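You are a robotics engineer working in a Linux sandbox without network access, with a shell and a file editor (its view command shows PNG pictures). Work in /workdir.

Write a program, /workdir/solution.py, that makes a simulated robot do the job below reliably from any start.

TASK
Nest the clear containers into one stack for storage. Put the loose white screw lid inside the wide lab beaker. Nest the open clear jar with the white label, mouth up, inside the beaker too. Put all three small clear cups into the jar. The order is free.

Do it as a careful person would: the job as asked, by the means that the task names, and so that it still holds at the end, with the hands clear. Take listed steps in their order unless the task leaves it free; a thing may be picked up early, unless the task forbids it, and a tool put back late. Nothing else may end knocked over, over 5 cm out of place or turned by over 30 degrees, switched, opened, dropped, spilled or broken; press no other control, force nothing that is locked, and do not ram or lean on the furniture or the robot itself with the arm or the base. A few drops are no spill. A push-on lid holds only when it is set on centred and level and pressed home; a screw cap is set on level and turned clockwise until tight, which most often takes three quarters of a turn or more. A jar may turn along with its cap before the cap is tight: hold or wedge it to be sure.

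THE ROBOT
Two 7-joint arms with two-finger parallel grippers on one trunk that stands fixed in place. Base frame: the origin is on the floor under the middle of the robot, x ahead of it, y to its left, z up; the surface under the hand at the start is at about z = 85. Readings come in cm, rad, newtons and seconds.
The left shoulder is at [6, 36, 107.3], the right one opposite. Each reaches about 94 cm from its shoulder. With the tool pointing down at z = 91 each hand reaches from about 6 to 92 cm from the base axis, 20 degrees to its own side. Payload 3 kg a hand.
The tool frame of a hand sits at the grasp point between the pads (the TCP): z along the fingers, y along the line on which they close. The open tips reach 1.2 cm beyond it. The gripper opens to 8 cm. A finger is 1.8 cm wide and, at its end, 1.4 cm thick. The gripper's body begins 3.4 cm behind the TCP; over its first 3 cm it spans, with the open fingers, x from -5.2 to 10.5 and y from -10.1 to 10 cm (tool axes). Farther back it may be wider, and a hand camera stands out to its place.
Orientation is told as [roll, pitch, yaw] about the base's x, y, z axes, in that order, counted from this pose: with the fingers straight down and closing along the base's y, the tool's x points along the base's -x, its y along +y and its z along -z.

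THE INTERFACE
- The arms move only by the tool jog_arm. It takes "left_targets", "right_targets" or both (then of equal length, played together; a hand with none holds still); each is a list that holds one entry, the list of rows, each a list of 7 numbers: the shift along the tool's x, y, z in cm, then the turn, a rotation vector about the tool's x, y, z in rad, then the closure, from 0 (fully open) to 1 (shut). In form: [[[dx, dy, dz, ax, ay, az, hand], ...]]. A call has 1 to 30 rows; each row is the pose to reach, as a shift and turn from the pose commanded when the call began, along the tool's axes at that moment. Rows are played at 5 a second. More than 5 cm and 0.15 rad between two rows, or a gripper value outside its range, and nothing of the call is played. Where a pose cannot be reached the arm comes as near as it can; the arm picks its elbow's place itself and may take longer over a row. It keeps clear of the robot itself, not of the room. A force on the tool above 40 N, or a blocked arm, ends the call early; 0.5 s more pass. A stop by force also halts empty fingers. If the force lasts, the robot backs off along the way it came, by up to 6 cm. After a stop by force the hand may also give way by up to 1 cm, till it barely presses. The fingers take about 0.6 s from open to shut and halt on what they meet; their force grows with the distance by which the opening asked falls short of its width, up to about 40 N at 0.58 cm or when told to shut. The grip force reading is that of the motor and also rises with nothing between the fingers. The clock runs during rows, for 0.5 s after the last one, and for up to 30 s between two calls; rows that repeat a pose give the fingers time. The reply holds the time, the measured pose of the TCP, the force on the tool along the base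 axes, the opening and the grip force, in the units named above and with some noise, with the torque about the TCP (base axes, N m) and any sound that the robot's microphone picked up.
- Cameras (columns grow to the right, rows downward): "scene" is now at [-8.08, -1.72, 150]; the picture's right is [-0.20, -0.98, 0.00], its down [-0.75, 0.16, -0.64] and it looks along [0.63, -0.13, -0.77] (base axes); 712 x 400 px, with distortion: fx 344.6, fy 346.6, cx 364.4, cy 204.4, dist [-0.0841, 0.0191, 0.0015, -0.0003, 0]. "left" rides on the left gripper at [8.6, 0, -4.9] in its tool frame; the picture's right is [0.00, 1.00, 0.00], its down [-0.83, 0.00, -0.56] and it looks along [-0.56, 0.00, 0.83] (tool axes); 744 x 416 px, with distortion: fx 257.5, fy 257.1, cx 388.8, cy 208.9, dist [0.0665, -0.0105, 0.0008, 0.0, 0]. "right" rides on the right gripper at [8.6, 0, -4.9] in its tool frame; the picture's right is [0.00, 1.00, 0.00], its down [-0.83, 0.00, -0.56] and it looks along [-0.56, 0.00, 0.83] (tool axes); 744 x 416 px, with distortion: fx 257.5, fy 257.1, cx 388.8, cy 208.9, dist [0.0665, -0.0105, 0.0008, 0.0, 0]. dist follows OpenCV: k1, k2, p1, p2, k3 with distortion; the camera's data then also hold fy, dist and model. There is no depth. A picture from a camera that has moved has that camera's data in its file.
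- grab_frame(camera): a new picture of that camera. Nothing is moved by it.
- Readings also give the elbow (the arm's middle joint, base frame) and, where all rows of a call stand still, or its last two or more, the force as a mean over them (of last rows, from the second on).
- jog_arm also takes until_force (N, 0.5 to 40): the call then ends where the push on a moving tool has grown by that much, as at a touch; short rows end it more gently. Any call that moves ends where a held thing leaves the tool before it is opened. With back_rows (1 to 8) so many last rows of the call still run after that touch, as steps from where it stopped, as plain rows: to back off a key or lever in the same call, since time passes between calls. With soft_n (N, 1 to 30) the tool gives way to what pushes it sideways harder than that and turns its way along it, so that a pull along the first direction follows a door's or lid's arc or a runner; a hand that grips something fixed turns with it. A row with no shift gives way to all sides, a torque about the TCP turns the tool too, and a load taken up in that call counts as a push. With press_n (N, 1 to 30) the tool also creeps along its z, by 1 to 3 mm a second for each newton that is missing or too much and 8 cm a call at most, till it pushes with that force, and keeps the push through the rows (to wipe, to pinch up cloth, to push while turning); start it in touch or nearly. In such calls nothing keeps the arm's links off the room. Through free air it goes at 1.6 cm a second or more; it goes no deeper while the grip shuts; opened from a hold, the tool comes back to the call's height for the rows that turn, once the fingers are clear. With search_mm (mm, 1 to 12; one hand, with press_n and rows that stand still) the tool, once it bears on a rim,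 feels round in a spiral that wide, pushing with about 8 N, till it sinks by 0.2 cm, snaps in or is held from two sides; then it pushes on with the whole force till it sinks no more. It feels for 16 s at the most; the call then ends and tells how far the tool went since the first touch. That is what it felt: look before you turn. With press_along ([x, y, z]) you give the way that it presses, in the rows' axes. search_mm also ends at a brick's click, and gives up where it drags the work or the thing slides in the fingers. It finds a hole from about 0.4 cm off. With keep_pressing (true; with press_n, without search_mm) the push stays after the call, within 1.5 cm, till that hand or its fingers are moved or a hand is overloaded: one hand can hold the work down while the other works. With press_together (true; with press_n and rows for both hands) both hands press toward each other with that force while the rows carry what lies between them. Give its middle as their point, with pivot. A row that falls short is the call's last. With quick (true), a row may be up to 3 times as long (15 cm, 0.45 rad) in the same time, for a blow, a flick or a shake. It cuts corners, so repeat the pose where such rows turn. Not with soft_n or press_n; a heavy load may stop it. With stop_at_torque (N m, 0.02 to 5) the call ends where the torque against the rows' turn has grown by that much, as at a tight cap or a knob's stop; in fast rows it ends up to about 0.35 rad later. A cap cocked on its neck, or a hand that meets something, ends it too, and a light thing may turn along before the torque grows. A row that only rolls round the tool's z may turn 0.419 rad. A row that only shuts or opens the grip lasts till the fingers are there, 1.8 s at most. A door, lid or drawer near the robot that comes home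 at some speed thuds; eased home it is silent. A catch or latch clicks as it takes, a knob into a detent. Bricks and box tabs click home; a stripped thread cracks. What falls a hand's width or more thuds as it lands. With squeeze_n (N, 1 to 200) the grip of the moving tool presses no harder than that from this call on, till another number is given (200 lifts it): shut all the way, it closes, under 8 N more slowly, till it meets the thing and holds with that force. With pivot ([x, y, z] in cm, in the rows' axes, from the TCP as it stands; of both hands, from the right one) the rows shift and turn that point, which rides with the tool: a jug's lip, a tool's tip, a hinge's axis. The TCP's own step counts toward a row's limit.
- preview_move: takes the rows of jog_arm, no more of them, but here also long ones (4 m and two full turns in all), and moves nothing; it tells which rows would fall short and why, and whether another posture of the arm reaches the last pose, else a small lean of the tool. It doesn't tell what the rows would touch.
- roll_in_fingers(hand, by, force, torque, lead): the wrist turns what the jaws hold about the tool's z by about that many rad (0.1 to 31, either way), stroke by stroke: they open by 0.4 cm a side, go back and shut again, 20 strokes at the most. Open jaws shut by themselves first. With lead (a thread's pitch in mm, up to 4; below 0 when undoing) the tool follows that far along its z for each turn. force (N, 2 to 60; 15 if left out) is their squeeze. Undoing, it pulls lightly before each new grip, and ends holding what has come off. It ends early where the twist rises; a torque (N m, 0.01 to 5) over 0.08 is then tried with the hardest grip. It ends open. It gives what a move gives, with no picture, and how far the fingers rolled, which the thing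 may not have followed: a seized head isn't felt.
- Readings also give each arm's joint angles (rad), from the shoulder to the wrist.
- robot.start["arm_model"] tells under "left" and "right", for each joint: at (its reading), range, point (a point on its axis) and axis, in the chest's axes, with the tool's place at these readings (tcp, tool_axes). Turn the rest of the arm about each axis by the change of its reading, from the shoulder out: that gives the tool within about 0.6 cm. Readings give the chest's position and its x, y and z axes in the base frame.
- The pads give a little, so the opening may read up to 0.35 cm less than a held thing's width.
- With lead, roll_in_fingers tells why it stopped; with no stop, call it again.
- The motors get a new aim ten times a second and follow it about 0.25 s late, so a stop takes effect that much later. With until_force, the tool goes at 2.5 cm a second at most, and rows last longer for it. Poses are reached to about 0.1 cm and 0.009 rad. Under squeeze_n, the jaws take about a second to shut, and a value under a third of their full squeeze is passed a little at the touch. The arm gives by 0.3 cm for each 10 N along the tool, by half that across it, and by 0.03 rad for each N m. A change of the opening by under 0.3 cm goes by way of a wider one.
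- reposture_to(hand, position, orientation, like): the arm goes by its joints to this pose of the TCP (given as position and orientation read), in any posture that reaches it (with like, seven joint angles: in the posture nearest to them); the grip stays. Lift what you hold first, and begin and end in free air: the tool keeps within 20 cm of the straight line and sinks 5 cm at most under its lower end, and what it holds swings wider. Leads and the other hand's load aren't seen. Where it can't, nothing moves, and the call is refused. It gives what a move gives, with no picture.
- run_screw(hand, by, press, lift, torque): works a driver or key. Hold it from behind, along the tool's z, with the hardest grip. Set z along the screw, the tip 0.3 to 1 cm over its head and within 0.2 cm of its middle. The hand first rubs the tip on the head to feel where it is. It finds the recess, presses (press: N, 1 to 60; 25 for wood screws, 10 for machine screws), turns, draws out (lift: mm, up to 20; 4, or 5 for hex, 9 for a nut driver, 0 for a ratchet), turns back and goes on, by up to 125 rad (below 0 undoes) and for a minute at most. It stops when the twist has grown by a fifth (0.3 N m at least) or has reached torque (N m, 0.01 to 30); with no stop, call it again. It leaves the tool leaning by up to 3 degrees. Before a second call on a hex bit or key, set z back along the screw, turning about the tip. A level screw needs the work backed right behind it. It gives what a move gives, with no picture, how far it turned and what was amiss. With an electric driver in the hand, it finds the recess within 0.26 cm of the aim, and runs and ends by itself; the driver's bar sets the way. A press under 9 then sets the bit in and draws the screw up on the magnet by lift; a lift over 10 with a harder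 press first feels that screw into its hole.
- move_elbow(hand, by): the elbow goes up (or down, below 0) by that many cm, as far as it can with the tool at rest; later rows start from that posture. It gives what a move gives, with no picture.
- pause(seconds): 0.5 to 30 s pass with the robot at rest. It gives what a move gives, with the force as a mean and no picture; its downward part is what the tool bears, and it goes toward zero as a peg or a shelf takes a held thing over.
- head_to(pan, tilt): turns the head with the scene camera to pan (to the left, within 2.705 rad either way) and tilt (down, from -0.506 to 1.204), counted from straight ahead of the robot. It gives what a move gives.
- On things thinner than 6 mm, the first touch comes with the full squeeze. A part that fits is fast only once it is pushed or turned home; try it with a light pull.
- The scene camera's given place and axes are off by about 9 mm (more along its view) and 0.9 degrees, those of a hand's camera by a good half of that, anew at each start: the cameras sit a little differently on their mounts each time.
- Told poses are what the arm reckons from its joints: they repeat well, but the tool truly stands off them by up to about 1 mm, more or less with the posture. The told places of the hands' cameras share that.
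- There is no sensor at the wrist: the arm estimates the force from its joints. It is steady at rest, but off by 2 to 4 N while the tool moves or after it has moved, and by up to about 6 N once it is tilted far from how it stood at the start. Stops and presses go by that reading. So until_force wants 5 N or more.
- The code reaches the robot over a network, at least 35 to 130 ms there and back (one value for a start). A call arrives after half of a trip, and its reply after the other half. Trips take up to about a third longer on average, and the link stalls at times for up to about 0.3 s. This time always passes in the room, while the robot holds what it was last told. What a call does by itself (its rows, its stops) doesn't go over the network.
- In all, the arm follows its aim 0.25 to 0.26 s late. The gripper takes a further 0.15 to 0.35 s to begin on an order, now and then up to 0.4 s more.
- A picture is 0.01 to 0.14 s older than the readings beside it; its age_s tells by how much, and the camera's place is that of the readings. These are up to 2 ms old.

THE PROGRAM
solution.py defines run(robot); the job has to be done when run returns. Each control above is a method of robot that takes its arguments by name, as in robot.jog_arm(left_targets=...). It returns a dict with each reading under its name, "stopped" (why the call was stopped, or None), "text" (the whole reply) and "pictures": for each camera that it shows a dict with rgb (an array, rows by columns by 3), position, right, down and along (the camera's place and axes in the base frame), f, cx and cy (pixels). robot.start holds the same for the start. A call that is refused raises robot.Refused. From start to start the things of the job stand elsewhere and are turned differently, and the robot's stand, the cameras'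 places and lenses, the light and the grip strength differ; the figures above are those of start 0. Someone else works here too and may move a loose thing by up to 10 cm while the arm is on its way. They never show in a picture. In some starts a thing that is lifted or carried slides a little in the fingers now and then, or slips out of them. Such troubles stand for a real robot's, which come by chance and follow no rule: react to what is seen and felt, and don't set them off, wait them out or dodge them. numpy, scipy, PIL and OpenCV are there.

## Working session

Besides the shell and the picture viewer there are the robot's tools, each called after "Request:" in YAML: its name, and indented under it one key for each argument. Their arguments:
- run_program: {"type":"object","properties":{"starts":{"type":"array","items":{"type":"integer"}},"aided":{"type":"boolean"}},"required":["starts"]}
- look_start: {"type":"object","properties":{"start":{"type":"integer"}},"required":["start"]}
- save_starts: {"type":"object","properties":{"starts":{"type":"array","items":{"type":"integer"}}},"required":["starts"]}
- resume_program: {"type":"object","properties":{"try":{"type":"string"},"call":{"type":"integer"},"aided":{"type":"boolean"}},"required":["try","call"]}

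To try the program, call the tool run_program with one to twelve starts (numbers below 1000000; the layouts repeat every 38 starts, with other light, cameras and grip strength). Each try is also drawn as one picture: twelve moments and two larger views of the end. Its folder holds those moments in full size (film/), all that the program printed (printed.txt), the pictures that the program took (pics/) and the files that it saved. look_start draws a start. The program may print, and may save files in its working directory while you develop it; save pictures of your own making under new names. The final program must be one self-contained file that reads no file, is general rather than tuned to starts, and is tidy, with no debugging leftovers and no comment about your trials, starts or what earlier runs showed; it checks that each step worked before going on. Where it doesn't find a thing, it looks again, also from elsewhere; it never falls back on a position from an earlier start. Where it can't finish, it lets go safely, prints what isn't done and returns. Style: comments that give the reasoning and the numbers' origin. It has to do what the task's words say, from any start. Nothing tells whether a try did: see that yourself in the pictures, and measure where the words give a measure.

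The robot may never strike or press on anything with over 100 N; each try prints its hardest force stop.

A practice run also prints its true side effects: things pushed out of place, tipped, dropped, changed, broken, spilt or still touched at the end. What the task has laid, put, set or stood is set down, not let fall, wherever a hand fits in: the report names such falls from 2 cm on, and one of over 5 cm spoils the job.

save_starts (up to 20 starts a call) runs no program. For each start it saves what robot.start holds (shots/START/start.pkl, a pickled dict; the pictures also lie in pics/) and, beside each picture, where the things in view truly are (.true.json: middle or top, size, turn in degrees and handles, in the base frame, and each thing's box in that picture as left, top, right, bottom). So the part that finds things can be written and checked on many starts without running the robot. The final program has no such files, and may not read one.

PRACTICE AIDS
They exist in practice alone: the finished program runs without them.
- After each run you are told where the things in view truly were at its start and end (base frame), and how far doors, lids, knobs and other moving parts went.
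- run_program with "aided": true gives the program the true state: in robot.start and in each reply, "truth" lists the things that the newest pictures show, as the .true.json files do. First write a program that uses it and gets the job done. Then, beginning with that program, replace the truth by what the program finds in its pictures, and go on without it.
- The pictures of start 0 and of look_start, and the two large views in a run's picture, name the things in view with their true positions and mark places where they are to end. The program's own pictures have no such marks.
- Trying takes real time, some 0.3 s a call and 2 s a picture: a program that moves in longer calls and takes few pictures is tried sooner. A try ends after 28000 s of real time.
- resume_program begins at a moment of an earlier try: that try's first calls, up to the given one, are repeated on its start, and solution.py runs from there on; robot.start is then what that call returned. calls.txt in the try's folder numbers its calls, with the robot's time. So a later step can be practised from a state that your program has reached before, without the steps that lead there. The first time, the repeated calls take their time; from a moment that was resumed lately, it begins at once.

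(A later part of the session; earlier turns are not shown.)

```bash
cd /workdir && ls && ls dev runs shots | head -100 && cat dev/base.py dev/aid.py dev/cam.py dev/mont.py
```

```text
dev
pics
runs
shots
solution.py
start0
tools_list.py
v
dev:
aid.py
base.py
cam.py
e1.py
e2.py
e3.py
e4.py
e5.py
e6.py
e7.py
e8.py
e9.py
mont.py

runs:
003_start0
004_start0
005_start0
006_start0
007_start0
008_start0
009_start0
010_start0
010_start3
011_start0
012_start0

shots:
0
1
10
11
12
13
14
15
16
17
18
19
2
20
21
22
23
24
25
26
27
3
4
5
6
7
8
9
import numpy as np, pickle, time
from scipy.spatial.transform import Rotation as Rot
R0=np.diag([-1.,1,-1])
def ori2R(o): return Rot.from_euler('xyz',o).as_matrix()@R0
def toolR(yaw=0,tilt=0,spin=0):
    # tilt>0: fingers lean outward along heading yaw
    return Rot.from_euler('z',yaw).as_matrix()@Rot.from_euler('y',-tilt).as_matrix()@Rot.from_euler('z',spin).as_matrix()@R0
class Bot:
    def __init__(s,robot):
        s.r=robot; s.last=robot.start; s.grip={'left':0.,'right':0.}; s.log=[]
    def pose(s,h):
        return np.array(s.last[h+'_position']),ori2R(s.last[h+'_orientation'])
    def jog(s,h,rows,**k):
        s.last=s.r.jog_arm(**{h+'_targets':[rows]},**k)
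        if s.last['stopped']: print('STOP',s.last['stopped'])
        return s.last
    def move(s,h,p,R=None,g=None,step=3.,astep=.12,**k):
        p0,Rc=s.pose(h)
        if R is None: R=Rc
        if g is not None: s.grip[h]=g
        d=Rc.T@(np.array(p,float)-p0); rv=Rot.from_matrix(Rc.T@R).as_rotvec()
        n=int(max(1,np.ceil(np.linalg.norm(d)/step),np.ceil(np.linalg.norm(rv)/astep)))
        if n>30:
            s.move(h,p0+Rc@d/2,Rc@Rot.from_rotvec(rv/2).as_matrix(),step=step,astep=astep,**k)
            return s.move(h,p,R,step=step,astep=astep,**k)
        rows=[[*map(float,d*i/n),*map(float,rv*i/n),float(s.grip[h])] for i in range(1,n+1)]
        return s.jog(h,rows,**k)
    def go(s,h,p,R=None,**k):
        s.move(h,p,R,**k); return s.move(h,p,R)
    def hand(s,h,g,n=3,**k):
        s.grip[h]=g
        return s.jog(h,[[0,0,0,0,0,0,float(g)]]*n,**k)
    def snap(s,c,tag=''):
        r=s.r.grab_frame(camera=c); s.last={**s.last,**r}
        s.log.append((tag,c,r)); return r
    def show(s,h,tag=''):
        l=s.last; print(tag,l['clock'],l[h+'_position'],l[h+'_orientation'],'F',l[h+'_wrist_force'],'w',l[h+'_grip_width'],'gf',l[h+'_gripper_force'])
    def save(s):
        pickle.dump(s.log,open('log.pkl','wb'))
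def things(r,name):
    return [t for t in r['truth'] if t['name']==name and t['centre'][2]<96.9]
class Aid(Bot):
    h='right'
    def pr(s,tag='',names=('purge cup','nozzle tip jar')):
        r=s.snap(s.h); h=s.h
        print(tag,'t=',s.last['clock'],s.last[h+'_position'],s.last[h+'_grip_width'],[(t['name'][:3],t['centre'],t.get('tilt'),t.get('yaw')) for t in r['truth'] if t['name'] in names])
        return r
    def near(s,p,z=87,name='purge cup',tag=''):
        return min((t['centre'] for t in things(s.pr(tag),name)),key=lambda c:np.linalg.norm(np.array(c)-[*p,z]))
    def w(s): return s.last[s.h+'_grip_width']
    def pick(s,p,z,R,sq=10,pre=0.2,name='purge cup',zc=87):
        h=s.h
        for k in range(4):
            s.move(h,[*p,z+6],R,g=pre); q=s.near(p,zc,name)[:2]
            if np.linalg.norm(np.array(q)-p)>.5: p=q; continue
            p=q; s.go(h,[*p,z],R,step=1.5); s.hand(h,1.,squeeze_n=sq)
            if s.w()>3: return p
            s.hand(h,pre)
import numpy as np, cv2
def proj(pic,P):
    P=np.asarray(P,float)
    d=P-np.asarray(pic['position'])
    z=d@pic['along']; x=d@pic['right']/z; y=d@pic['down']/z
    k1,k2,p1,p2,k3=pic['dist']; r2=x*x+y*y; f=1+r2*(k1+r2*(k2+r2*k3))
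    xd=x*f+2*p1*x*y+p2*(r2+2*x*x); yd=y*f+p1*(r2+2*y*y)+2*p2*x*y
    return np.stack([pic['f']*xd+pic['cx'],pic['fy']*yd+pic['cy']],-1)
def ray(pic,uv):
    K=np.array([[pic['f'],0,pic['cx']],[0,pic['fy'],pic['cy']],[0,0,1]])
    n=cv2.undistortPointsIter(np.asarray(uv,float).reshape(-1,1,2),K,np.asarray(pic['dist'],float),None,None,(3,50,1e-9))[:,0]
    return n[:,:1]*pic['right']+n[:,1:]*pic['down']+pic['along']
def plane(pic,c,u,v,w,h,s):
    a=(np.arange(int(w*s))+.5)/s-w/2; b=(np.arange(int(h*s))+.5)/s-h/2
    P=np.array(c,float)+a[None,:,None]*np.array(u,float)+b[:,None,None]*np.array(v,float)
    uv=proj(pic,P).astype(np.float32)
    im=cv2.remap(pic['rgb'][...,::-1],uv[...,0],uv[...,1],cv2.INTER_CUBIC)
    return im
def grid(im,w,h,s,col=(0,255,255)):
    im=im.copy()
    for i in range(-int(w/2),int(w/2)+1):
        for j in range(-int(h/2),int(h/2)+1):
            cv2.circle(im,(int((i+w/2)*s),int((j+h/2)*s)),2 if (i%5==0 and j%5==0) else 1,col if (i or j) else (0,0,255),-1)
    return im
import cv2,numpy as np,glob,sys
d=sys.argv[1]; a=int(sys.argv[2]); n=int(sys.argv[3]); cols=int(sys.argv[4]) if len(sys.argv)>4 else 2
pat=sys.argv[5] if len(sys.argv)>5 else '*'
fs=sorted(f for f in glob.glob(d+'/pics/'+pat+'.png') if not f.split('/')[-1].startswith('000'))
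print(len(fs)); fs=fs[a:a+n] if a>=0 else fs[a:][:n]
W=1488//cols; H=W*416//744
ims=[]
for f in fs:
    im=cv2.resize(cv2.imread(f),(W,H),interpolation=cv2.INTER_AREA); cv2.putText(im,f.split('/')[-1],(3,14),0,.5,(0,255,255),1); ims.append(im)
while len(ims)%cols: ims.append(ims[0]*0)
cv2.imwrite('v/m.png',np.vstack([np.hstack(ims[i:i+cols]) for i in range(0,len(ims),cols)]))
```

```bash
cd /workdir && cat dev/e9.py && cat runs/012_start0/calls.txt && cat runs/012_start0/printed.txt && cat tools_list.py && python3 tools_list.py
```

```text
def run(robot):
    b=Aid(robot); h='right'; R=toolR()
    b.move('left',[50,40,122],toolR())
    b.move(h,[68,-20,105],R)
    a=[72.5,-24.1]
    for k in range(4):
        a=b.pick(a,89.6,R,sq=8); b.move(h,[*a,95],R,step=1.5); b.move(h,[72.9,-13.2,95],R)
        if b.w()<3: continue
        p=b.near([72.9,-13.2])[:2]; b.go(h,[*p,94],R)
        if b.w()>3: break
    b.move(h,[*p,92.5],R,step=.5); b.hand(h,.3); b.move(h,[*p,95],R)
    for k in range(3):
        p=b.pick(p,89.6,R,sq=8); b.move(h,[*p,102],R)
        J=[63,15.6]
        b.move(h,[*J,102],R); J=b.near(J,89.4,'nozzle tip jar')[:2]
        b.go(h,[*J,99],R); b.pr()
        if b.w()>3: break
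1 1.8 s jog_arm
2 3.5 s jog_arm
3 4.9 s jog_arm
4 5.0 s grab_frame
5 6.5 s jog_arm
6 7.3 s jog_arm
7 10.9 s jog_arm
8 12.2 s jog_arm
9 13.6 s jog_arm
10 13.7 s grab_frame
11 14.5 s jog_arm
12 15.2 s jog_arm
13 16.6 s jog_arm
14 18.2 s jog_arm
15 19.0 s jog_arm
16 20.3 s jog_arm
17 20.3 s grab_frame
18 21.9 s jog_arm
19 22.7 s jog_arm
20 26.1 s jog_arm
21 27.6 s jog_arm
22 30.4 s jog_arm
23 30.5 s grab_frame
24 31.2 s jog_arm
25 32.0 s jog_arm
26 32.1 s grab_frame
 t= 4.9 [72.48, -24.11, 95.7] 6.4 [('noz', [63.0, 15.6, 89.4], 0, -175.0), ('pur', [70.9, 13.1, 87.0], 0, -77.0), ('pur', [72.5, -24.1, 87.0], 0, 103.0), ('pur', [72.9, -13.2, 87.0], 0, 37.0)]
 t= 13.6 [72.89, -13.18, 95.05] 3.7 [('noz', [63.0, 15.6, 89.4], 0, -175.0), ('pur', [70.9, 13.1, 87.0], 0, -77.0), ('pur', [72.9, -13.2, 92.4], 1, 104.0), ('pur', [72.9, -13.2, 87.0], 0, 37.0)]
 t= 20.3 [72.87, -13.18, 95.67] 6.4 [('noz', [63.0, 15.6, 89.4], 0, -175.0), ('pur', [70.9, 13.1, 87.0], 0, -77.0), ('pur', [72.9, -13.2, 89.7], 1, 103.0), ('pur', [73.0, -13.2, 87.0], 0, 37.0)]
 t= 30.4 [63.15, 15.61, 101.79] 3.76 [('noz', [63.0, 15.6, 89.4], 0, -175.0), ('pur', [70.9, 13.1, 87.0], 0, -77.0), ('pur', [63.0, 15.6, 101.9], 0, 102.0), ('pur', [63.0, 15.6, 99.2], 0, 36.0)]
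 t= 32.0 [63.08, 15.58, 98.9] 3.76 [('noz', [63.0, 15.6, 89.4], 0, -175.0), ('pur', [70.9, 13.1, 87.0], 0, -77.0), ('pur', [63.0, 15.5, 99.0], 0, 102.0), ('pur', [63.0, 15.5, 96.3], 0, 36.0)]
import json,pickle,glob,sys
for s in sorted(int(p.split('/')[1]) for p in glob.glob('shots/*')):
    st=pickle.load(open(f'shots/{s}/start.pkl','rb'))
    th={}
    for c in ['scene','left','right']:
        for t in json.load(open(f'shots/{s}/pics/000_{c}.true.json'))['things']:
            th[(t['name'],tuple(t['centre']))]=t
    print('START',s,'L',st['left_position'],'R',st['right_position'],st['head pan, tilt'], st['chest position'])
    for k in sorted(th):
        t=th[k]
        if t['name'] in('lid','lab beaker','nozzle tip jar','purge cup') and t['centre'][2]<96:
            print('   ',t['name'],t['centre'],t.get('size'),t.get('yaw'),t.get('foot_top_z'))
    print('    other:',[(t['name'],t['centre']) for t in th.values() if not(t['name'] in('lid','lab beaker','nozzle tip jar','purge cup'))])
START 0 L [62.79, 30.49, 120.37] R [61.05, -17.49, 116.97] [-0.204, 0.878] [0.0, 0.01, 107.29]
    lab beaker [64.4, 3.3, 89.7] [7.5, 7.1, 9.5] 13.0 [85.0, 94.5]
    lid [66.0, -8.0, 85.7] [5.2, 5.2, 1.5] -90.0 [85.0, 86.5]
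    nozzle tip jar [63.0, 15.6, 89.4] [5.6, 5.6, 8.8] -175.0 [85.0, 93.8]
    purge cup [70.9, 13.1, 87.0] [4.0, 3.8, 4.0] -77.0 [85.0, 89.0]
    purge cup [72.5, -24.1, 87.0] [4.0, 3.8, 4.0] 103.0 [85.0, 89.0]
    purge cup [72.9, -13.2, 87.0] [4.0, 3.8, 4.0] 37.0 [85.0, 89.0]
    other: [('sponge', [81.0, -26.0, 86.6]), ('nozzle tip', [79.0, 23.0, 86.5]), ('nozzle tip', [79.0, 19.5, 86.5]), ('lab balance tare button', [89.4, 26.0, 91.1]), ('alcohol bottle', [91.0, -12.0, 91.4]), ('pre-inked stamp', [79.5, 47.0, 88.7]), ('nozzle tip', [79.0, 16.0, 86.5]), ('lot card', [72.0, 50.0, 85.0]), ('nozzle tip', [79.0, 12.5, 86.5])]
START 1 L [50.24, 20.53, 116.98] R [51.06, -20.41, 116.4] [0.394, 0.731] [-0.0, -0.0, 107.29]
    lab beaker [74.0, 15.7, 89.7] [7.5, 7.1, 9.5] 42.0 [85.0, 94.5]
    lid [71.0, 2.0, 85.7] [5.2, 5.2, 1.5] -90.0 [85.0, 86.5]
    nozzle tip jar [80.5, -5.7, 89.4] [5.6, 5.6, 8.8] 80.0 [85.0, 93.8]
    purge cup [78.5, 1.2, 87.0] [4.0, 3.8, 4.0] -98.0 [85.0, 89.0]
    purge cup [88.7, -5.5, 87.0] [4.0, 3.8, 4.0] 103.0 [85.0, 89.0]
    purge cup [88.7, 4.3, 87.0] [4.0, 3.8, 4.0] -6.0 [85.0, 89.0]
    other: []
START 2 L [55.04, 19.76, 120.15] R [53.3, -25.24, 126.6] [-0.052, 0.595] [-0.02, -0.0, 107.31]
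    lab beaker [62.7, 3.9, 89.7] [7.5, 7.1, 9.5] 111.0 [85.0, 94.5]
    lid [61.0, -8.0, 85.7] [5.2, 5.2, 1.5] -90.0 [85.0, 86.5]
    nozzle tip jar [66.7, 14.3, 89.4] [5.6, 5.6, 8.8] 166.0 [85.0, 93.8]
    purge cup [60.9, -38.8, 87.0] [4.0, 3.8, 4.0] 138.0 [85.0, 89.0]
    purge cup [66.3, -22.5, 87.0] [4.0, 3.8, 4.0] -150.0 [85.0, 89.0]
    purge cup [73.6, 0.9, 87.0] [4.0, 3.8, 4.0] 21.0 [85.0, 89.0]
    other: [('nozzle tip', [74.0, 19.5, 86.5]), ('nozzle tip', [74.0, 23.0, 86.5]), ('nozzle tip', [74.0, 16.0, 86.5]), ('nozzle tip', [74.0, 12.5, 86.5]), ('lab balance tare button', [84.4, 26.0, 91.1]), ('lab balance side door', [96.3, 21.8, 104.2])]
START 3 L [57.2, 21.85, 121.07] R [51.74, -23.18, 118.97] [-0.098, 0.848] [0.0, 0.0, 107.32]
    lab beaker [65.8, 23.5, 89.7] [7.5, 7.1, 9.5] -18.0 [85.0, 94.5]
    lid [66.0, -8.0, 85.7] [5.2, 5.2, 1.5] -90.0 [85.0, 86.5]
    nozzle tip jar [66.5, 12.2, 89.4] [5.6, 5.6, 8.8] -53.0 [85.0, 93.8]
    purge cup [70.5, -22.0, 87.0] [4.0, 3.8, 4.0] -170.0 [85.0, 89.0]
    purge cup [74.3, -8.3, 87.0] [4.0, 3.8, 4.0] -45.0 [85.0, 89.0]
    purge cup [77.2, 5.4, 87.0] [4.0, 3.8, 4.0] 15.0 [85.0, 89.0]
    other: [('nozzle tip', [79.0, 23.0, 86.5]), ('nozzle tip', [79.0, 19.5, 86.5]), ('nozzle tip', [79.0, 16.0, 86.5]), ('nozzle tip', [79.0, 12.5, 86.5]), ('sponge', [81.0, -26.0, 86.6]), ('lab balance tare button', [89.4, 26.0, 91.1])]
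START 4 L [50.63, 22.81, 116.86] R [46.83, -27.55, 121.67] [0.283, 0.604] [-0.01, -0.02, 107.3]
    lab beaker [74.0, 1.4, 89.7] [7.5, 7.1, 9.5] -3.0 [85.0, 94.5]
    lid [66.0, -8.0, 85.7] [5.2, 5.2, 1.5] -90.0 [85.0, 86.5]
    nozzle tip jar [73.2, -8.7, 89.4] [5.6, 5.6, 8.8] 96.0 [85.0, 93.8]
    purge cup [69.2, 14.0, 87.0] [4.0, 3.8, 4.0] 50.0 [85.0, 89.0]
    purge cup [70.2, -16.8, 87.0] [4.0, 3.8, 4.0] -63.0 [85.0, 89.0]
    purge cup [85.0, -5.0, 87.0] [4.0, 3.8, 4.0] 146.0 [85.0, 89.0]
    other: [('nozzle tip', [79.0, 23.0, 86.5]), ('nozzle tip', [79.0, 19.5, 86.5]), ('nozzle tip', [79.0, 16.0, 86.5]), ('nozzle tip', [79.0, 12.5, 86.5])]
START 5 L [50.41, 24.93, 116.62] R [56.6, -26.8, 123.06] [0.134, 0.806] [0.0, 0.0, 107.3]
    lab beaker [71.6, 22.4, 89.7] [7.5, 7.1, 9.5] -6.0 [85.0, 94.5]
    lid [66.0, -3.0, 85.7] [5.2, 5.2, 1.5] -90.0 [85.0, 86.5]
    nozzle tip jar [81.7, 7.3, 89.4] [5.6, 5.6, 8.8] 96.0 [85.0, 93.8]
    purge cup [62.2, 5.0, 87.0] [4.0, 3.8, 4.0] 149.0 [85.0, 89.0]
    purge cup [72.8, -23.4, 87.0] [4.0, 3.8, 4.0] 165.0 [85.0, 89.0]
    purge cup [73.8, -2.3, 87.0] [4.0, 3.8, 4.0] 108.0 [85.0, 89.0]
    other: [('nozzle tip', [79.0, 24.5, 86.5]), ('nozzle tip', [79.0, 28.0, 86.5]), ('nozzle tip', [79.0, 21.0, 86.5]), ('nozzle tip', [79.0, 17.5, 86.5]), ('sponge', [81.0, -21.0, 86.6])]
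START 6 L [53.97, 36.17, 121.42] R [55.29, -10.92, 119.32] [0.112, 0.798] [0.01, -0.01, 107.31]
    lab beaker [83.2, 3.5, 89.7] [7.5, 7.1, 9.5] 19.0 [85.0, 94.5]
    lid [71.0, 2.0, 85.7] [5.2, 5.2, 1.5] -90.0 [85.0, 86.5]
    nozzle tip jar [75.9, 33.2, 89.4] [5.6, 5.6, 8.8] 9.0 [85.0, 93.8]
    purge cup [69.7, -13.2, 87.0] [4.0, 3.8, 4.0] 98.0 [85.0, 89.0]
    purge cup [77.2, 20.0, 87.0] [4.0, 3.8, 4.0] -163.0 [85.0, 89.0]
    purge cup [94.0, -28.1, 87.0] [4.0, 3.8, 4.0] 19.0 [85.0, 89.0]
    other: []
START 7 L [48.33, 20.42, 125.5] R [55.17, -31.74, 118.88] [-0.41, 0.579] [-0.0, -0.01, 107.31]
    lab beaker [75.1, -7.4, 89.7] [7.5, 7.1, 9.5] 47.0 [85.0, 94.5]
    lid [61.0, -8.0, 85.7] [5.2, 5.2, 1.5] -90.0 [85.0, 86.5]
    nozzle tip jar [66.2, 11.4, 89.4] [5.6, 5.6, 8.8] 72.0 [85.0, 93.8]
    purge cup [57.7, 6.5, 87.0] [4.0, 3.8, 4.0] -172.0 [85.0, 89.0]
    purge cup [62.6, -29.9, 87.0] [4.0, 3.8, 4.0] -44.0 [85.0, 89.0]
    purge cup [78.7, -35.0, 87.0] [4.0, 3.8, 4.0] 70.0 [85.0, 89.0]
    other: [('sponge', [76.0, -26.0, 86.6]), ('degreaser spray bottle trigger', [93.0, -34.9, 103.0]), ('degreaser spray bottle', [92.0, -32.0, 96.2])]
START 8 L [55.6, 20.72, 120.93] R [58.45, -20.48, 122.01] [-0.251, 0.709] [-0.01, 0.0, 107.27]
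    lab beaker [71.6, 20.3, 89.7] [7.5, 7.1, 9.5] 161.0 [85.0, 94.5]
    lid [71.0, 2.0, 85.7] [5.2, 5.2, 1.5] -90.0 [85.0, 86.5]
    nozzle tip jar [88.6, -6.3, 89.4] [5.6, 5.6, 8.8] 90.0 [85.0, 93.8]
    purge cup [75.9, -11.7, 87.0] [4.0, 3.8, 4.0] 82.0 [85.0, 89.0]
    purge cup [77.2, -0.8, 87.0] [4.0, 3.8, 4.0] 10.0 [85.0, 89.0]
    purge cup [89.3, 1.5, 87.0] [4.0, 3.8, 4.0] -74.0 [85.0, 89.0]
    other: []
START 9 L [49.94, 22.88, 117.79] R [58.67, -23.03, 120.7] [-0.044, 0.49] [-0.01, -0.0, 107.29]
    lab beaker [75.3, 13.7, 89.7] [7.5, 7.1, 9.5] -9.0 [85.0, 94.5]
    lid [66.0, 2.0, 85.7] [5.2, 5.2, 1.5] -90.0 [85.0, 86.5]
    nozzle tip jar [77.2, 1.7, 89.4] [5.6, 5.6, 8.8] 69.0 [85.0, 93.8]
    purge cup [67.7, 22.4, 87.0] [4.0, 3.8, 4.0] -119.0 [85.0, 89.0]
    purge cup [73.3, -20.4, 87.0] [4.0, 3.8, 4.0] -92.0 [85.0, 89.0]
    purge cup [84.9, -29.2, 87.0] [4.0, 3.8, 4.0] 141.0 [85.0, 89.0]
    other: [('sponge', [81.0, -16.0, 86.6]), ('nozzle tip', [79.0, 22.5, 86.5]), ('degreaser spray bottle trigger', [98.0, -24.9, 103.0]), ('nozzle tip', [79.0, 26.0, 86.5]), ('nozzle tip', [79.0, 29.5, 86.5]), ('nozzle tip', [79.0, 33.0, 86.5])]
START 10 L [53.83, 25.0, 120.04] R [48.65, -17.62, 118.72] [-0.061, 0.883] [0.01, -0.01, 107.32]
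    lab beaker [67.6, 31.6, 89.7] [7.5, 7.1, 9.5] 1.0 [85.0, 94.5]
    lid [61.0, 2.0, 85.7] [5.2, 5.2, 1.5] -90.0 [85.0, 86.5]
    nozzle tip jar [70.2, 12.1, 89.4] [5.6, 5.6, 8.8] 141.0 [85.0, 93.8]
    purge cup [57.2, -17.7, 87.0] [4.0, 3.8, 4.0] -165.0 [85.0, 89.0]
    purge cup [74.9, 3.8, 87.0] [4.0, 3.8, 4.0] -130.0 [85.0, 89.0]
    purge cup [79.2, -25.3, 87.0] [4.0, 3.8, 4.0] -128.0 [85.0, 89.0]
    other: [('nozzle tip', [74.0, 26.0, 86.5]), ('nozzle tip', [74.0, 22.5, 86.5]), ('nozzle tip', [74.0, 29.5, 86.5]), ('nozzle tip', [74.0, 33.0, 86.5]), ('sponge', [76.0, -16.0, 86.6]), ('lab balance tare button', [84.5, 36.0, 91.1])]
START 11 L [49.68, 25.16, 115.56] R [51.04, -21.47, 116.27] [-0.042, 0.609] [0.01, 0.0, 107.28]
    lab beaker [64.8, 20.1, 89.7] [7.5, 7.1, 9.5] -137.0 [85.0, 94.5]
    lid [61.0, -8.0, 85.7] [5.2, 5.2, 1.5] -90.0 [85.0, 86.5]
    nozzle tip jar [77.2, 7.0, 89.4] [5.6, 5.6, 8.8] -4.0 [85.0, 93.8]
    purge cup [58.4, 0.4, 87.0] [4.0, 3.8, 4.0] -152.0 [85.0, 89.0]
    purge cup [71.1, -5.2, 87.0] [4.0, 3.8, 4.0] -80.0 [85.0, 89.0]
    purge cup [85.2, -22.2, 87.0] [4.0, 3.8, 4.0] 86.0 [85.0, 89.0]
    other: [('nozzle tip', [74.0, 23.0, 86.5]), ('nozzle tip', [74.0, 19.5, 86.5]), ('sponge', [76.0, -26.0, 86.6]), ('nozzle tip', [74.0, 16.0, 86.5]), ('nozzle tip', [74.0, 12.5, 86.5]), ('lab balance tare button', [84.4, 26.0, 91.1]), ('lot card', [67.0, 50.0, 85.0]), ('pre-inked stamp', [74.5, 47.0, 88.7]), ('alcohol bottle', [86.0, -12.0, 91.4])]
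START 12 L [47.18, 24.29, 126.6] R [64.42, -22.56, 124.89] [-0.049, 0.496] [0.0, 0.02, 107.3]
    lab beaker [75.5, 9.5, 89.7] [7.5, 7.1, 9.5] -25.0 [85.0, 94.5]
    lid [71.0, -3.0, 85.7] [5.2, 5.2, 1.5] -90.0 [85.0, 86.5]
    nozzle tip jar [68.5, 21.5, 89.4] [5.6, 5.6, 8.8] 159.0 [85.0, 93.8]
    purge cup [69.6, -14.7, 87.0] [4.0, 3.8, 4.0] 99.0 [85.0, 89.0]
    purge cup [77.2, -18.8, 87.0] [4.0, 3.8, 4.0] 141.0 [85.0, 89.0]
    purge cup [77.7, -0.9, 87.0] [4.0, 3.8, 4.0] 16.0 [85.0, 89.0]
    other: [('sponge', [86.0, -21.0, 86.6])]
START 13 L [52.13, 27.57, 117.02] R [51.77, -9.15, 120.22] [0.03, 0.813] [0.0, 0.01, 107.3]
    lab beaker [71.9, 10.5, 89.7] [7.5, 7.1, 9.5] -166.0 [85.0, 94.5]
    lid [61.0, 2.0, 85.7] [5.2, 5.2, 1.5] -90.0 [85.0, 86.5]
    nozzle tip jar [57.5, 19.8, 89.4] [5.6, 5.6, 8.8] 74.0 [85.0, 93.8]
    purge cup [65.1, -24.1, 87.0] [4.0, 3.8, 4.0] -25.0 [85.0, 89.0]
    purge cup [69.1, 20.5, 87.0] [4.0, 3.8, 4.0] 153.0 [85.0, 89.0]
    purge cup [76.3, -1.6, 87.0] [4.0, 3.8, 4.0] 51.0 [85.0, 89.0]
    other: [('nozzle tip', [74.0, 26.0, 86.5]), ('nozzle tip', [74.0, 29.5, 86.5]), ('nozzle tip', [74.0, 22.5, 86.5]), ('nozzle tip', [74.0, 33.0, 86.5]), ('sponge', [76.0, -16.0, 86.6]), ('lab balance tare button', [84.4, 36.0, 91.1])]
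START 14 L [51.05, 17.87, 120.28] R [64.02, -27.56, 116.62] [-0.271, 0.464] [0.0, -0.02, 107.3]
    lab beaker [80.2, 2.8, 89.7] [7.5, 7.1, 9.5] -145.0 [85.0, 94.5]
    lid [66.0, -8.0, 85.7] [5.2, 5.2, 1.5] -90.0 [85.0, 86.5]
    nozzle tip jar [70.2, 14.1, 89.4] [5.6, 5.6, 8.8] 122.0 [85.0, 93.8]
    purge cup [69.8, -23.2, 87.0] [4.0, 3.8, 4.0] 20.0 [85.0, 89.0]
    purge cup [80.7, -9.7, 87.0] [4.0, 3.8, 4.0] -22.0 [85.0, 89.0]
    purge cup [88.7, -29.7, 87.0] [4.0, 3.8, 4.0] 166.0 [85.0, 89.0]
    other: [('sponge', [81.0, -26.0, 86.6]), ('degreaser spray bottle trigger', [98.0, -34.9, 103.0]), ('degreaser spray bottle', [97.0, -32.0, 96.2]), ('alcohol bottle', [91.0, -12.0, 91.4]), ('nozzle tip', [79.0, 19.5, 86.5]), ('nozzle tip', [79.0, 16.0, 86.5]), ('nozzle tip', [79.0, 23.0, 86.5]), ('nozzle tip', [79.0, 12.5, 86.5])]
START 15 L [58.94, 24.73, 122.6] R [57.7, -20.68, 126.11] [-0.042, 0.654] [0.0, -0.02, 107.29]
    lab beaker [75.6, 10.7, 89.7] [7.5, 7.1, 9.5] 45.0 [85.0, 94.5]
    lid [71.0, -3.0, 85.7] [5.2, 5.2, 1.5] -90.0 [85.0, 86.5]
    nozzle tip jar [87.0, 9.0, 89.4] [5.6, 5.6, 8.8] -90.0 [85.0, 93.8]
    purge cup [80.6, -32.7, 87.0] [4.0, 3.8, 4.0] -17.0 [85.0, 89.0]
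    purge cup [86.0, 2.2, 87.0] [4.0, 3.8, 4.0] -144.0 [85.0, 89.0]
    purge cup [88.6, -11.8, 87.0] [4.0, 3.8, 4.0] -15.0 [85.0, 89.0]
    other: [('nozzle tip', [84.0, 24.5, 86.5]), ('nozzle tip', [84.0, 28.0, 86.5]), ('nozzle tip', [84.0, 21.0, 86.5])]
START 16 L [48.57, 21.24, 117.26] R [62.04, -25.63, 125.68] [-0.368, 0.71] [0.01, -0.02, 107.31]
    lab beaker [71.9, 6.5, 89.7] [7.5, 7.1, 9.5] -84.0 [85.0, 94.5]
    lid [66.0, -8.0, 85.7] [5.2, 5.2, 1.5] -90.0 [85.0, 86.5]
    nozzle tip jar [70.7, 15.3, 89.4] [5.6, 5.6, 8.8] -103.0 [85.0, 93.8]
    purge cup [65.5, -20.5, 87.0] [4.0, 3.8, 4.0] -8.0 [85.0, 89.0]
    purge cup [78.6, -4.7, 87.0] [4.0, 3.8, 4.0] -111.0 [85.0, 89.0]
    purge cup [83.6, -14.8, 87.0] [4.0, 3.8, 4.0] 117.0 [85.0, 89.0]
    other: [('sponge', [81.0, -26.0, 86.6]), ('degreaser spray bottle trigger', [98.0, -34.9, 103.0]), ('nozzle tip', [79.0, 19.5, 86.5]), ('nozzle tip', [79.0, 23.0, 86.5]), ('nozzle tip', [79.0, 16.0, 86.5]), ('nozzle tip', [79.0, 12.5, 86.5])]
START 17 L [53.49, 24.78, 115.88] R [57.17, -24.3, 125.27] [-0.042, 0.757] [-0.02, -0.01, 107.3]
    lab beaker [73.2, 8.9, 89.7] [7.5, 7.1, 9.5] 103.0 [85.0, 94.5]
    lid [71.0, -8.0, 85.7] [5.2, 5.2, 1.5] -90.0 [85.0, 86.5]
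    nozzle tip jar [77.3, 17.8, 89.4] [5.6, 5.6, 8.8] -173.0 [85.0, 93.8]
    purge cup [70.6, -22.3, 87.0] [4.0, 3.8, 4.0] -41.0 [85.0, 89.0]
    purge cup [71.2, -36.2, 87.0] [4.0, 3.8, 4.0] 31.0 [85.0, 89.0]
    purge cup [77.9, -6.6, 87.0] [4.0, 3.8, 4.0] -137.0 [85.0, 89.0]
    other: [('nozzle tip', [84.0, 23.0, 86.5]), ('nozzle tip', [84.0, 19.5, 86.5]), ('nozzle tip', [84.0, 16.0, 86.5]), ('nozzle tip', [84.0, 12.5, 86.5])]
START 18 L [59.86, 20.14, 126.13] R [48.58, -25.07, 117.7] [0.061, 0.641] [0.0, 0.0, 107.31]
    lab beaker [74.5, 20.0, 89.7] [7.5, 7.1, 9.5] -174.0 [85.0, 94.5]
    lid [71.0, -3.0, 85.7] [5.2, 5.2, 1.5] -90.0 [85.0, 86.5]
    nozzle tip jar [84.6, 8.3, 89.4] [5.6, 5.6, 8.8] -126.0 [85.0, 93.8]
    purge cup [71.1, -30.7, 87.0] [4.0, 3.8, 4.0] -137.0 [85.0, 89.0]
    purge cup [77.1, -11.9, 87.0] [4.0, 3.8, 4.0] -100.0 [85.0, 89.0]
    purge cup [83.1, -1.1, 87.0] [4.0, 3.8, 4.0] 54.0 [85.0, 89.0]
    other: []
START 19 L [50.84, 19.22, 118.38] R [52.41, -29.58, 119.47] [-0.031, 0.578] [-0.0, -0.0, 107.32]
    lab beaker [59.7, 13.4, 89.7] [7.5, 7.1, 9.5] 7.0 [85.0, 94.5]
    lid [61.0, -8.0, 85.7] [5.2, 5.2, 1.5] -90.0 [85.0, 86.5]
    nozzle tip jar [64.0, 3.2, 89.4] [5.6, 5.6, 8.8] 157.0 [85.0, 93.8]
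    purge cup [58.8, -26.1, 87.0] [4.0, 3.8, 4.0] 69.0 [85.0, 89.0]
    purge cup [64.9, -25.1, 87.0] [4.0, 3.8, 4.0] 107.0 [85.0, 89.0]
    purge cup [67.5, -7.4, 87.0] [4.0, 3.8, 4.0] 6.0 [85.0, 89.0]
    other: [('nozzle tip', [74.0, 19.5, 86.5]), ('nozzle tip', [74.0, 16.0, 86.5]), ('nozzle tip', [74.0, 23.0, 86.5]), ('nozzle tip', [74.0, 12.5, 86.5]), ('sponge', [76.0, -26.0, 86.6]), ('lab balance tare button', [84.4, 26.0, 91.1]), ('degreaser spray bottle trigger', [93.0, -34.9, 103.0])]
START 20 L [49.61, 16.62, 122.1] R [52.86, -34.23, 121.62] [0.106, 0.66] [0.0, -0.0, 107.3]
    lab beaker [60.6, 18.9, 89.7] [7.5, 7.1, 9.5] 104.0 [85.0, 94.5]
    lid [61.0, -3.0, 85.7] [5.2, 5.2, 1.5] -90.0 [85.0, 86.5]
    nozzle tip jar [68.6, -8.2, 89.4] [5.6, 5.6, 8.8] 4.0 [85.0, 93.8]
    purge cup [59.8, -23.0, 87.0] [4.0, 3.8, 4.0] -25.0 [85.0, 89.0]
    purge cup [72.8, -30.4, 87.0] [4.0, 3.8, 4.0] 134.0 [85.0, 89.0]
    purge cup [74.8, -2.2, 87.0] [4.0, 3.8, 4.0] -89.0 [85.0, 89.0]
    other: [('nozzle tip', [74.0, 17.5, 86.5]), ('nozzle tip', [74.0, 21.0, 86.5]), ('sponge', [76.0, -21.0, 86.6]), ('nozzle tip', [74.0, 24.5, 86.5]), ('degreaser spray bottle trigger', [93.0, -29.9, 103.0])]
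START 21 L [49.4, 23.32, 125.27] R [62.63, -28.65, 122.3] [0.047, 0.471] [0.0, -0.01, 107.31]
    lab beaker [64.8, 22.3, 89.7] [7.5, 7.1, 9.5] -157.0 [85.0, 94.5]
    lid [66.0, 2.0, 85.7] [5.2, 5.2, 1.5] -90.0 [85.0, 86.5]
    nozzle tip jar [80.1, -2.6, 89.4] [5.6, 5.6, 8.8] 28.0 [85.0, 93.8]
    purge cup [68.0, -23.7, 87.0] [4.0, 3.8, 4.0] 61.0 [85.0, 89.0]
    purge cup [70.3, -14.9, 87.0] [4.0, 3.8, 4.0] 47.0 [85.0, 89.0]
    purge cup [72.2, 7.9, 87.0] [4.0, 3.8, 4.0] -79.0 [85.0, 89.0]
    other: [('degreaser spray bottle trigger', [98.0, -24.9, 103.0]), ('sponge', [81.0, -16.0, 86.6])]
START 22 L [50.18, 16.39, 122.26] R [47.51, -23.39, 123.49] [-0.091, 0.623] [0.01, -0.01, 107.3]
    lab beaker [73.5, 0.8, 89.7] [7.5, 7.1, 9.5] -101.0 [85.0, 94.5]
    lid [71.0, -8.0, 85.7] [5.2, 5.2, 1.5] -90.0 [85.0, 86.5]
    nozzle tip jar [69.3, 16.3, 89.4] [5.6, 5.6, 8.8] 149.0 [85.0, 93.8]
    purge cup [73.2, -34.2, 87.0] [4.0, 3.8, 4.0] -3.0 [85.0, 89.0]
    purge cup [73.6, -20.3, 87.0] [4.0, 3.8, 4.0] -91.0 [85.0, 89.0]
    purge cup [85.4, -10.7, 87.0] [4.0, 3.8, 4.0] 83.0 [85.0, 89.0]
    other: []
START 23 L [64.18, 23.95, 124.57] R [57.3, -26.78, 115.89] [0.035, 0.761] [-0.01, -0.02, 107.29]
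    lab beaker [72.2, 17.1, 89.7] [7.5, 7.1, 9.5] -116.0 [85.0, 94.5]
    lid [71.0, -3.0, 85.7] [5.2, 5.2, 1.5] -90.0 [85.0, 86.5]
    nozzle tip jar [81.7, 7.1, 89.4] [5.6, 5.6, 8.8] -107.0 [85.0, 93.8]
    purge cup [67.6, -25.5, 87.0] [4.0, 3.8, 4.0] -137.0 [85.0, 89.0]
    purge cup [83.0, -0.6, 87.0] [4.0, 3.8, 4.0] 10.0 [85.0, 89.0]
    purge cup [86.3, -9.6, 87.0] [4.0, 3.8, 4.0] 172.0 [85.0, 89.0]
    other: [('sponge', [86.0, -21.0, 86.6]), ('nozzle tip', [84.0, 24.5, 86.5]), ('nozzle tip', [84.0, 21.0, 86.5]), ('nozzle tip', [84.0, 28.0, 86.5]), ('nozzle tip', [84.0, 17.5, 86.5])]
START 24 L [64.07, 27.61, 116.86] R [45.54, -16.72, 124.95] [-0.276, 0.503] [-0.0, -0.01, 107.3]
    lab beaker [67.9, 22.7, 89.7] [7.5, 7.1, 9.5] -24.0 [85.0, 94.5]
    lid [66.0, -3.0, 85.7] [5.2, 5.2, 1.5] -90.0 [85.0, 86.5]
    nozzle tip jar [80.8, 7.6, 89.4] [5.6, 5.6, 8.8] -15.0 [85.0, 93.8]
    purge cup [70.1, -22.9, 87.0] [4.0, 3.8, 4.0] 51.0 [85.0, 89.0]
    purge cup [75.6, -30.3, 87.0] [4.0, 3.8, 4.0] -21.0 [85.0, 89.0]
    purge cup [77.5, -5.4, 87.0] [4.0, 3.8, 4.0] -155.0 [85.0, 89.0]
    other: [('nozzle tip', [79.0, 28.0, 86.5]), ('nozzle tip', [79.0, 24.5, 86.5]), ('nozzle tip', [79.0, 21.0, 86.5]), ('nozzle tip', [79.0, 17.5, 86.5]), ('lab balance tare button', [89.4, 31.0, 91.1]), ('lab balance side door', [101.3, 26.8, 104.2]), ('pre-inked stamp', [79.5, 52.0, 88.7]), ('lot card', [72.0, 55.0, 85.0]), ('balance pan', [101.5, 37.0, 94.3]), ('white print button', [99.0, 8.5, 96.6])]
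START 25 L [53.42, 34.36, 116.78] R [58.37, -12.58, 124.54] [0.379, 0.7] [-0.01, -0.0, 107.29]
    lab beaker [67.6, 26.5, 89.7] [7.5, 7.1, 9.5] 7.0 [85.0, 94.5]
    lid [61.0, -3.0, 85.7] [5.2, 5.2, 1.5] -90.0 [85.0, 86.5]
    nozzle tip jar [67.6, 13.5, 89.4] [5.6, 5.6, 8.8] 8.0 [85.0, 93.8]
    purge cup [58.5, -12.4, 87.0] [4.0, 3.8, 4.0] 173.0 [85.0, 89.0]
    purge cup [59.6, 16.8, 87.0] [4.0, 3.8, 4.0] 25.0 [85.0, 89.0]
    purge cup [72.3, -8.8, 87.0] [4.0, 3.8, 4.0] 180.0 [85.0, 89.0]
    other: [('nozzle tip', [74.0, 28.0, 86.5]), ('nozzle tip', [74.0, 24.5, 86.5]), ('nozzle tip', [74.0, 21.0, 86.5]), ('pre-inked stamp', [74.5, 52.0, 88.7]), ('lot card', [67.0, 55.0, 85.0]), ('lab balance tare button', [84.4, 31.0, 91.1]), ('nozzle tip', [74.0, 17.5, 86.5]), ('sponge', [76.0, -21.0, 86.6]), ('alcohol bottle', [86.0, -7.0, 91.4])]
START 26 L [51.79, 24.32, 120.71] R [55.75, -25.96, 118.52] [-0.073, 0.621] [-0.02, -0.01, 107.3]
    lab beaker [76.0, 7.2, 89.7] [7.5, 7.1, 9.5] -90.0 [85.0, 94.5]
    lid [71.0, -3.0, 85.7] [5.2, 5.2, 1.5] -90.0 [85.0, 86.5]
    nozzle tip jar [77.5, 16.1, 89.4] [5.6, 5.6, 8.8] 32.0 [85.0, 93.8]
    purge cup [67.5, -33.5, 87.0] [4.0, 3.8, 4.0] -13.0 [85.0, 89.0]
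    purge cup [71.3, -26.3, 87.0] [4.0, 3.8, 4.0] -57.0 [85.0, 89.0]
    purge cup [79.3, -0.7, 87.0] [4.0, 3.8, 4.0] -59.0 [85.0, 89.0]
    other: [('sponge', [86.0, -21.0, 86.6])]
START 27 L [50.79, 29.73, 122.91] R [51.53, -18.42, 120.67] [0.278, 0.604] [0.0, 0.01, 107.3]
    lab beaker [64.2, 28.4, 89.7] [7.5, 7.1, 9.5] 176.0 [85.0, 94.5]
    lid [66.0, -3.0, 85.7] [5.2, 5.2, 1.5] -90.0 [85.0, 86.5]
    nozzle tip jar [75.5, 8.3, 89.4] [5.6, 5.6, 8.8] -47.0 [85.0, 93.8]
    purge cup [63.3, 7.0, 87.0] [4.0, 3.8, 4.0] -117.0 [85.0, 89.0]
    purge cup [75.2, -11.8, 87.0] [4.0, 3.8, 4.0] -83.0 [85.0, 89.0]
    purge cup [82.9, -4.2, 87.0] [4.0, 3.8, 4.0] -64.0 [85.0, 89.0]
    other: []
```

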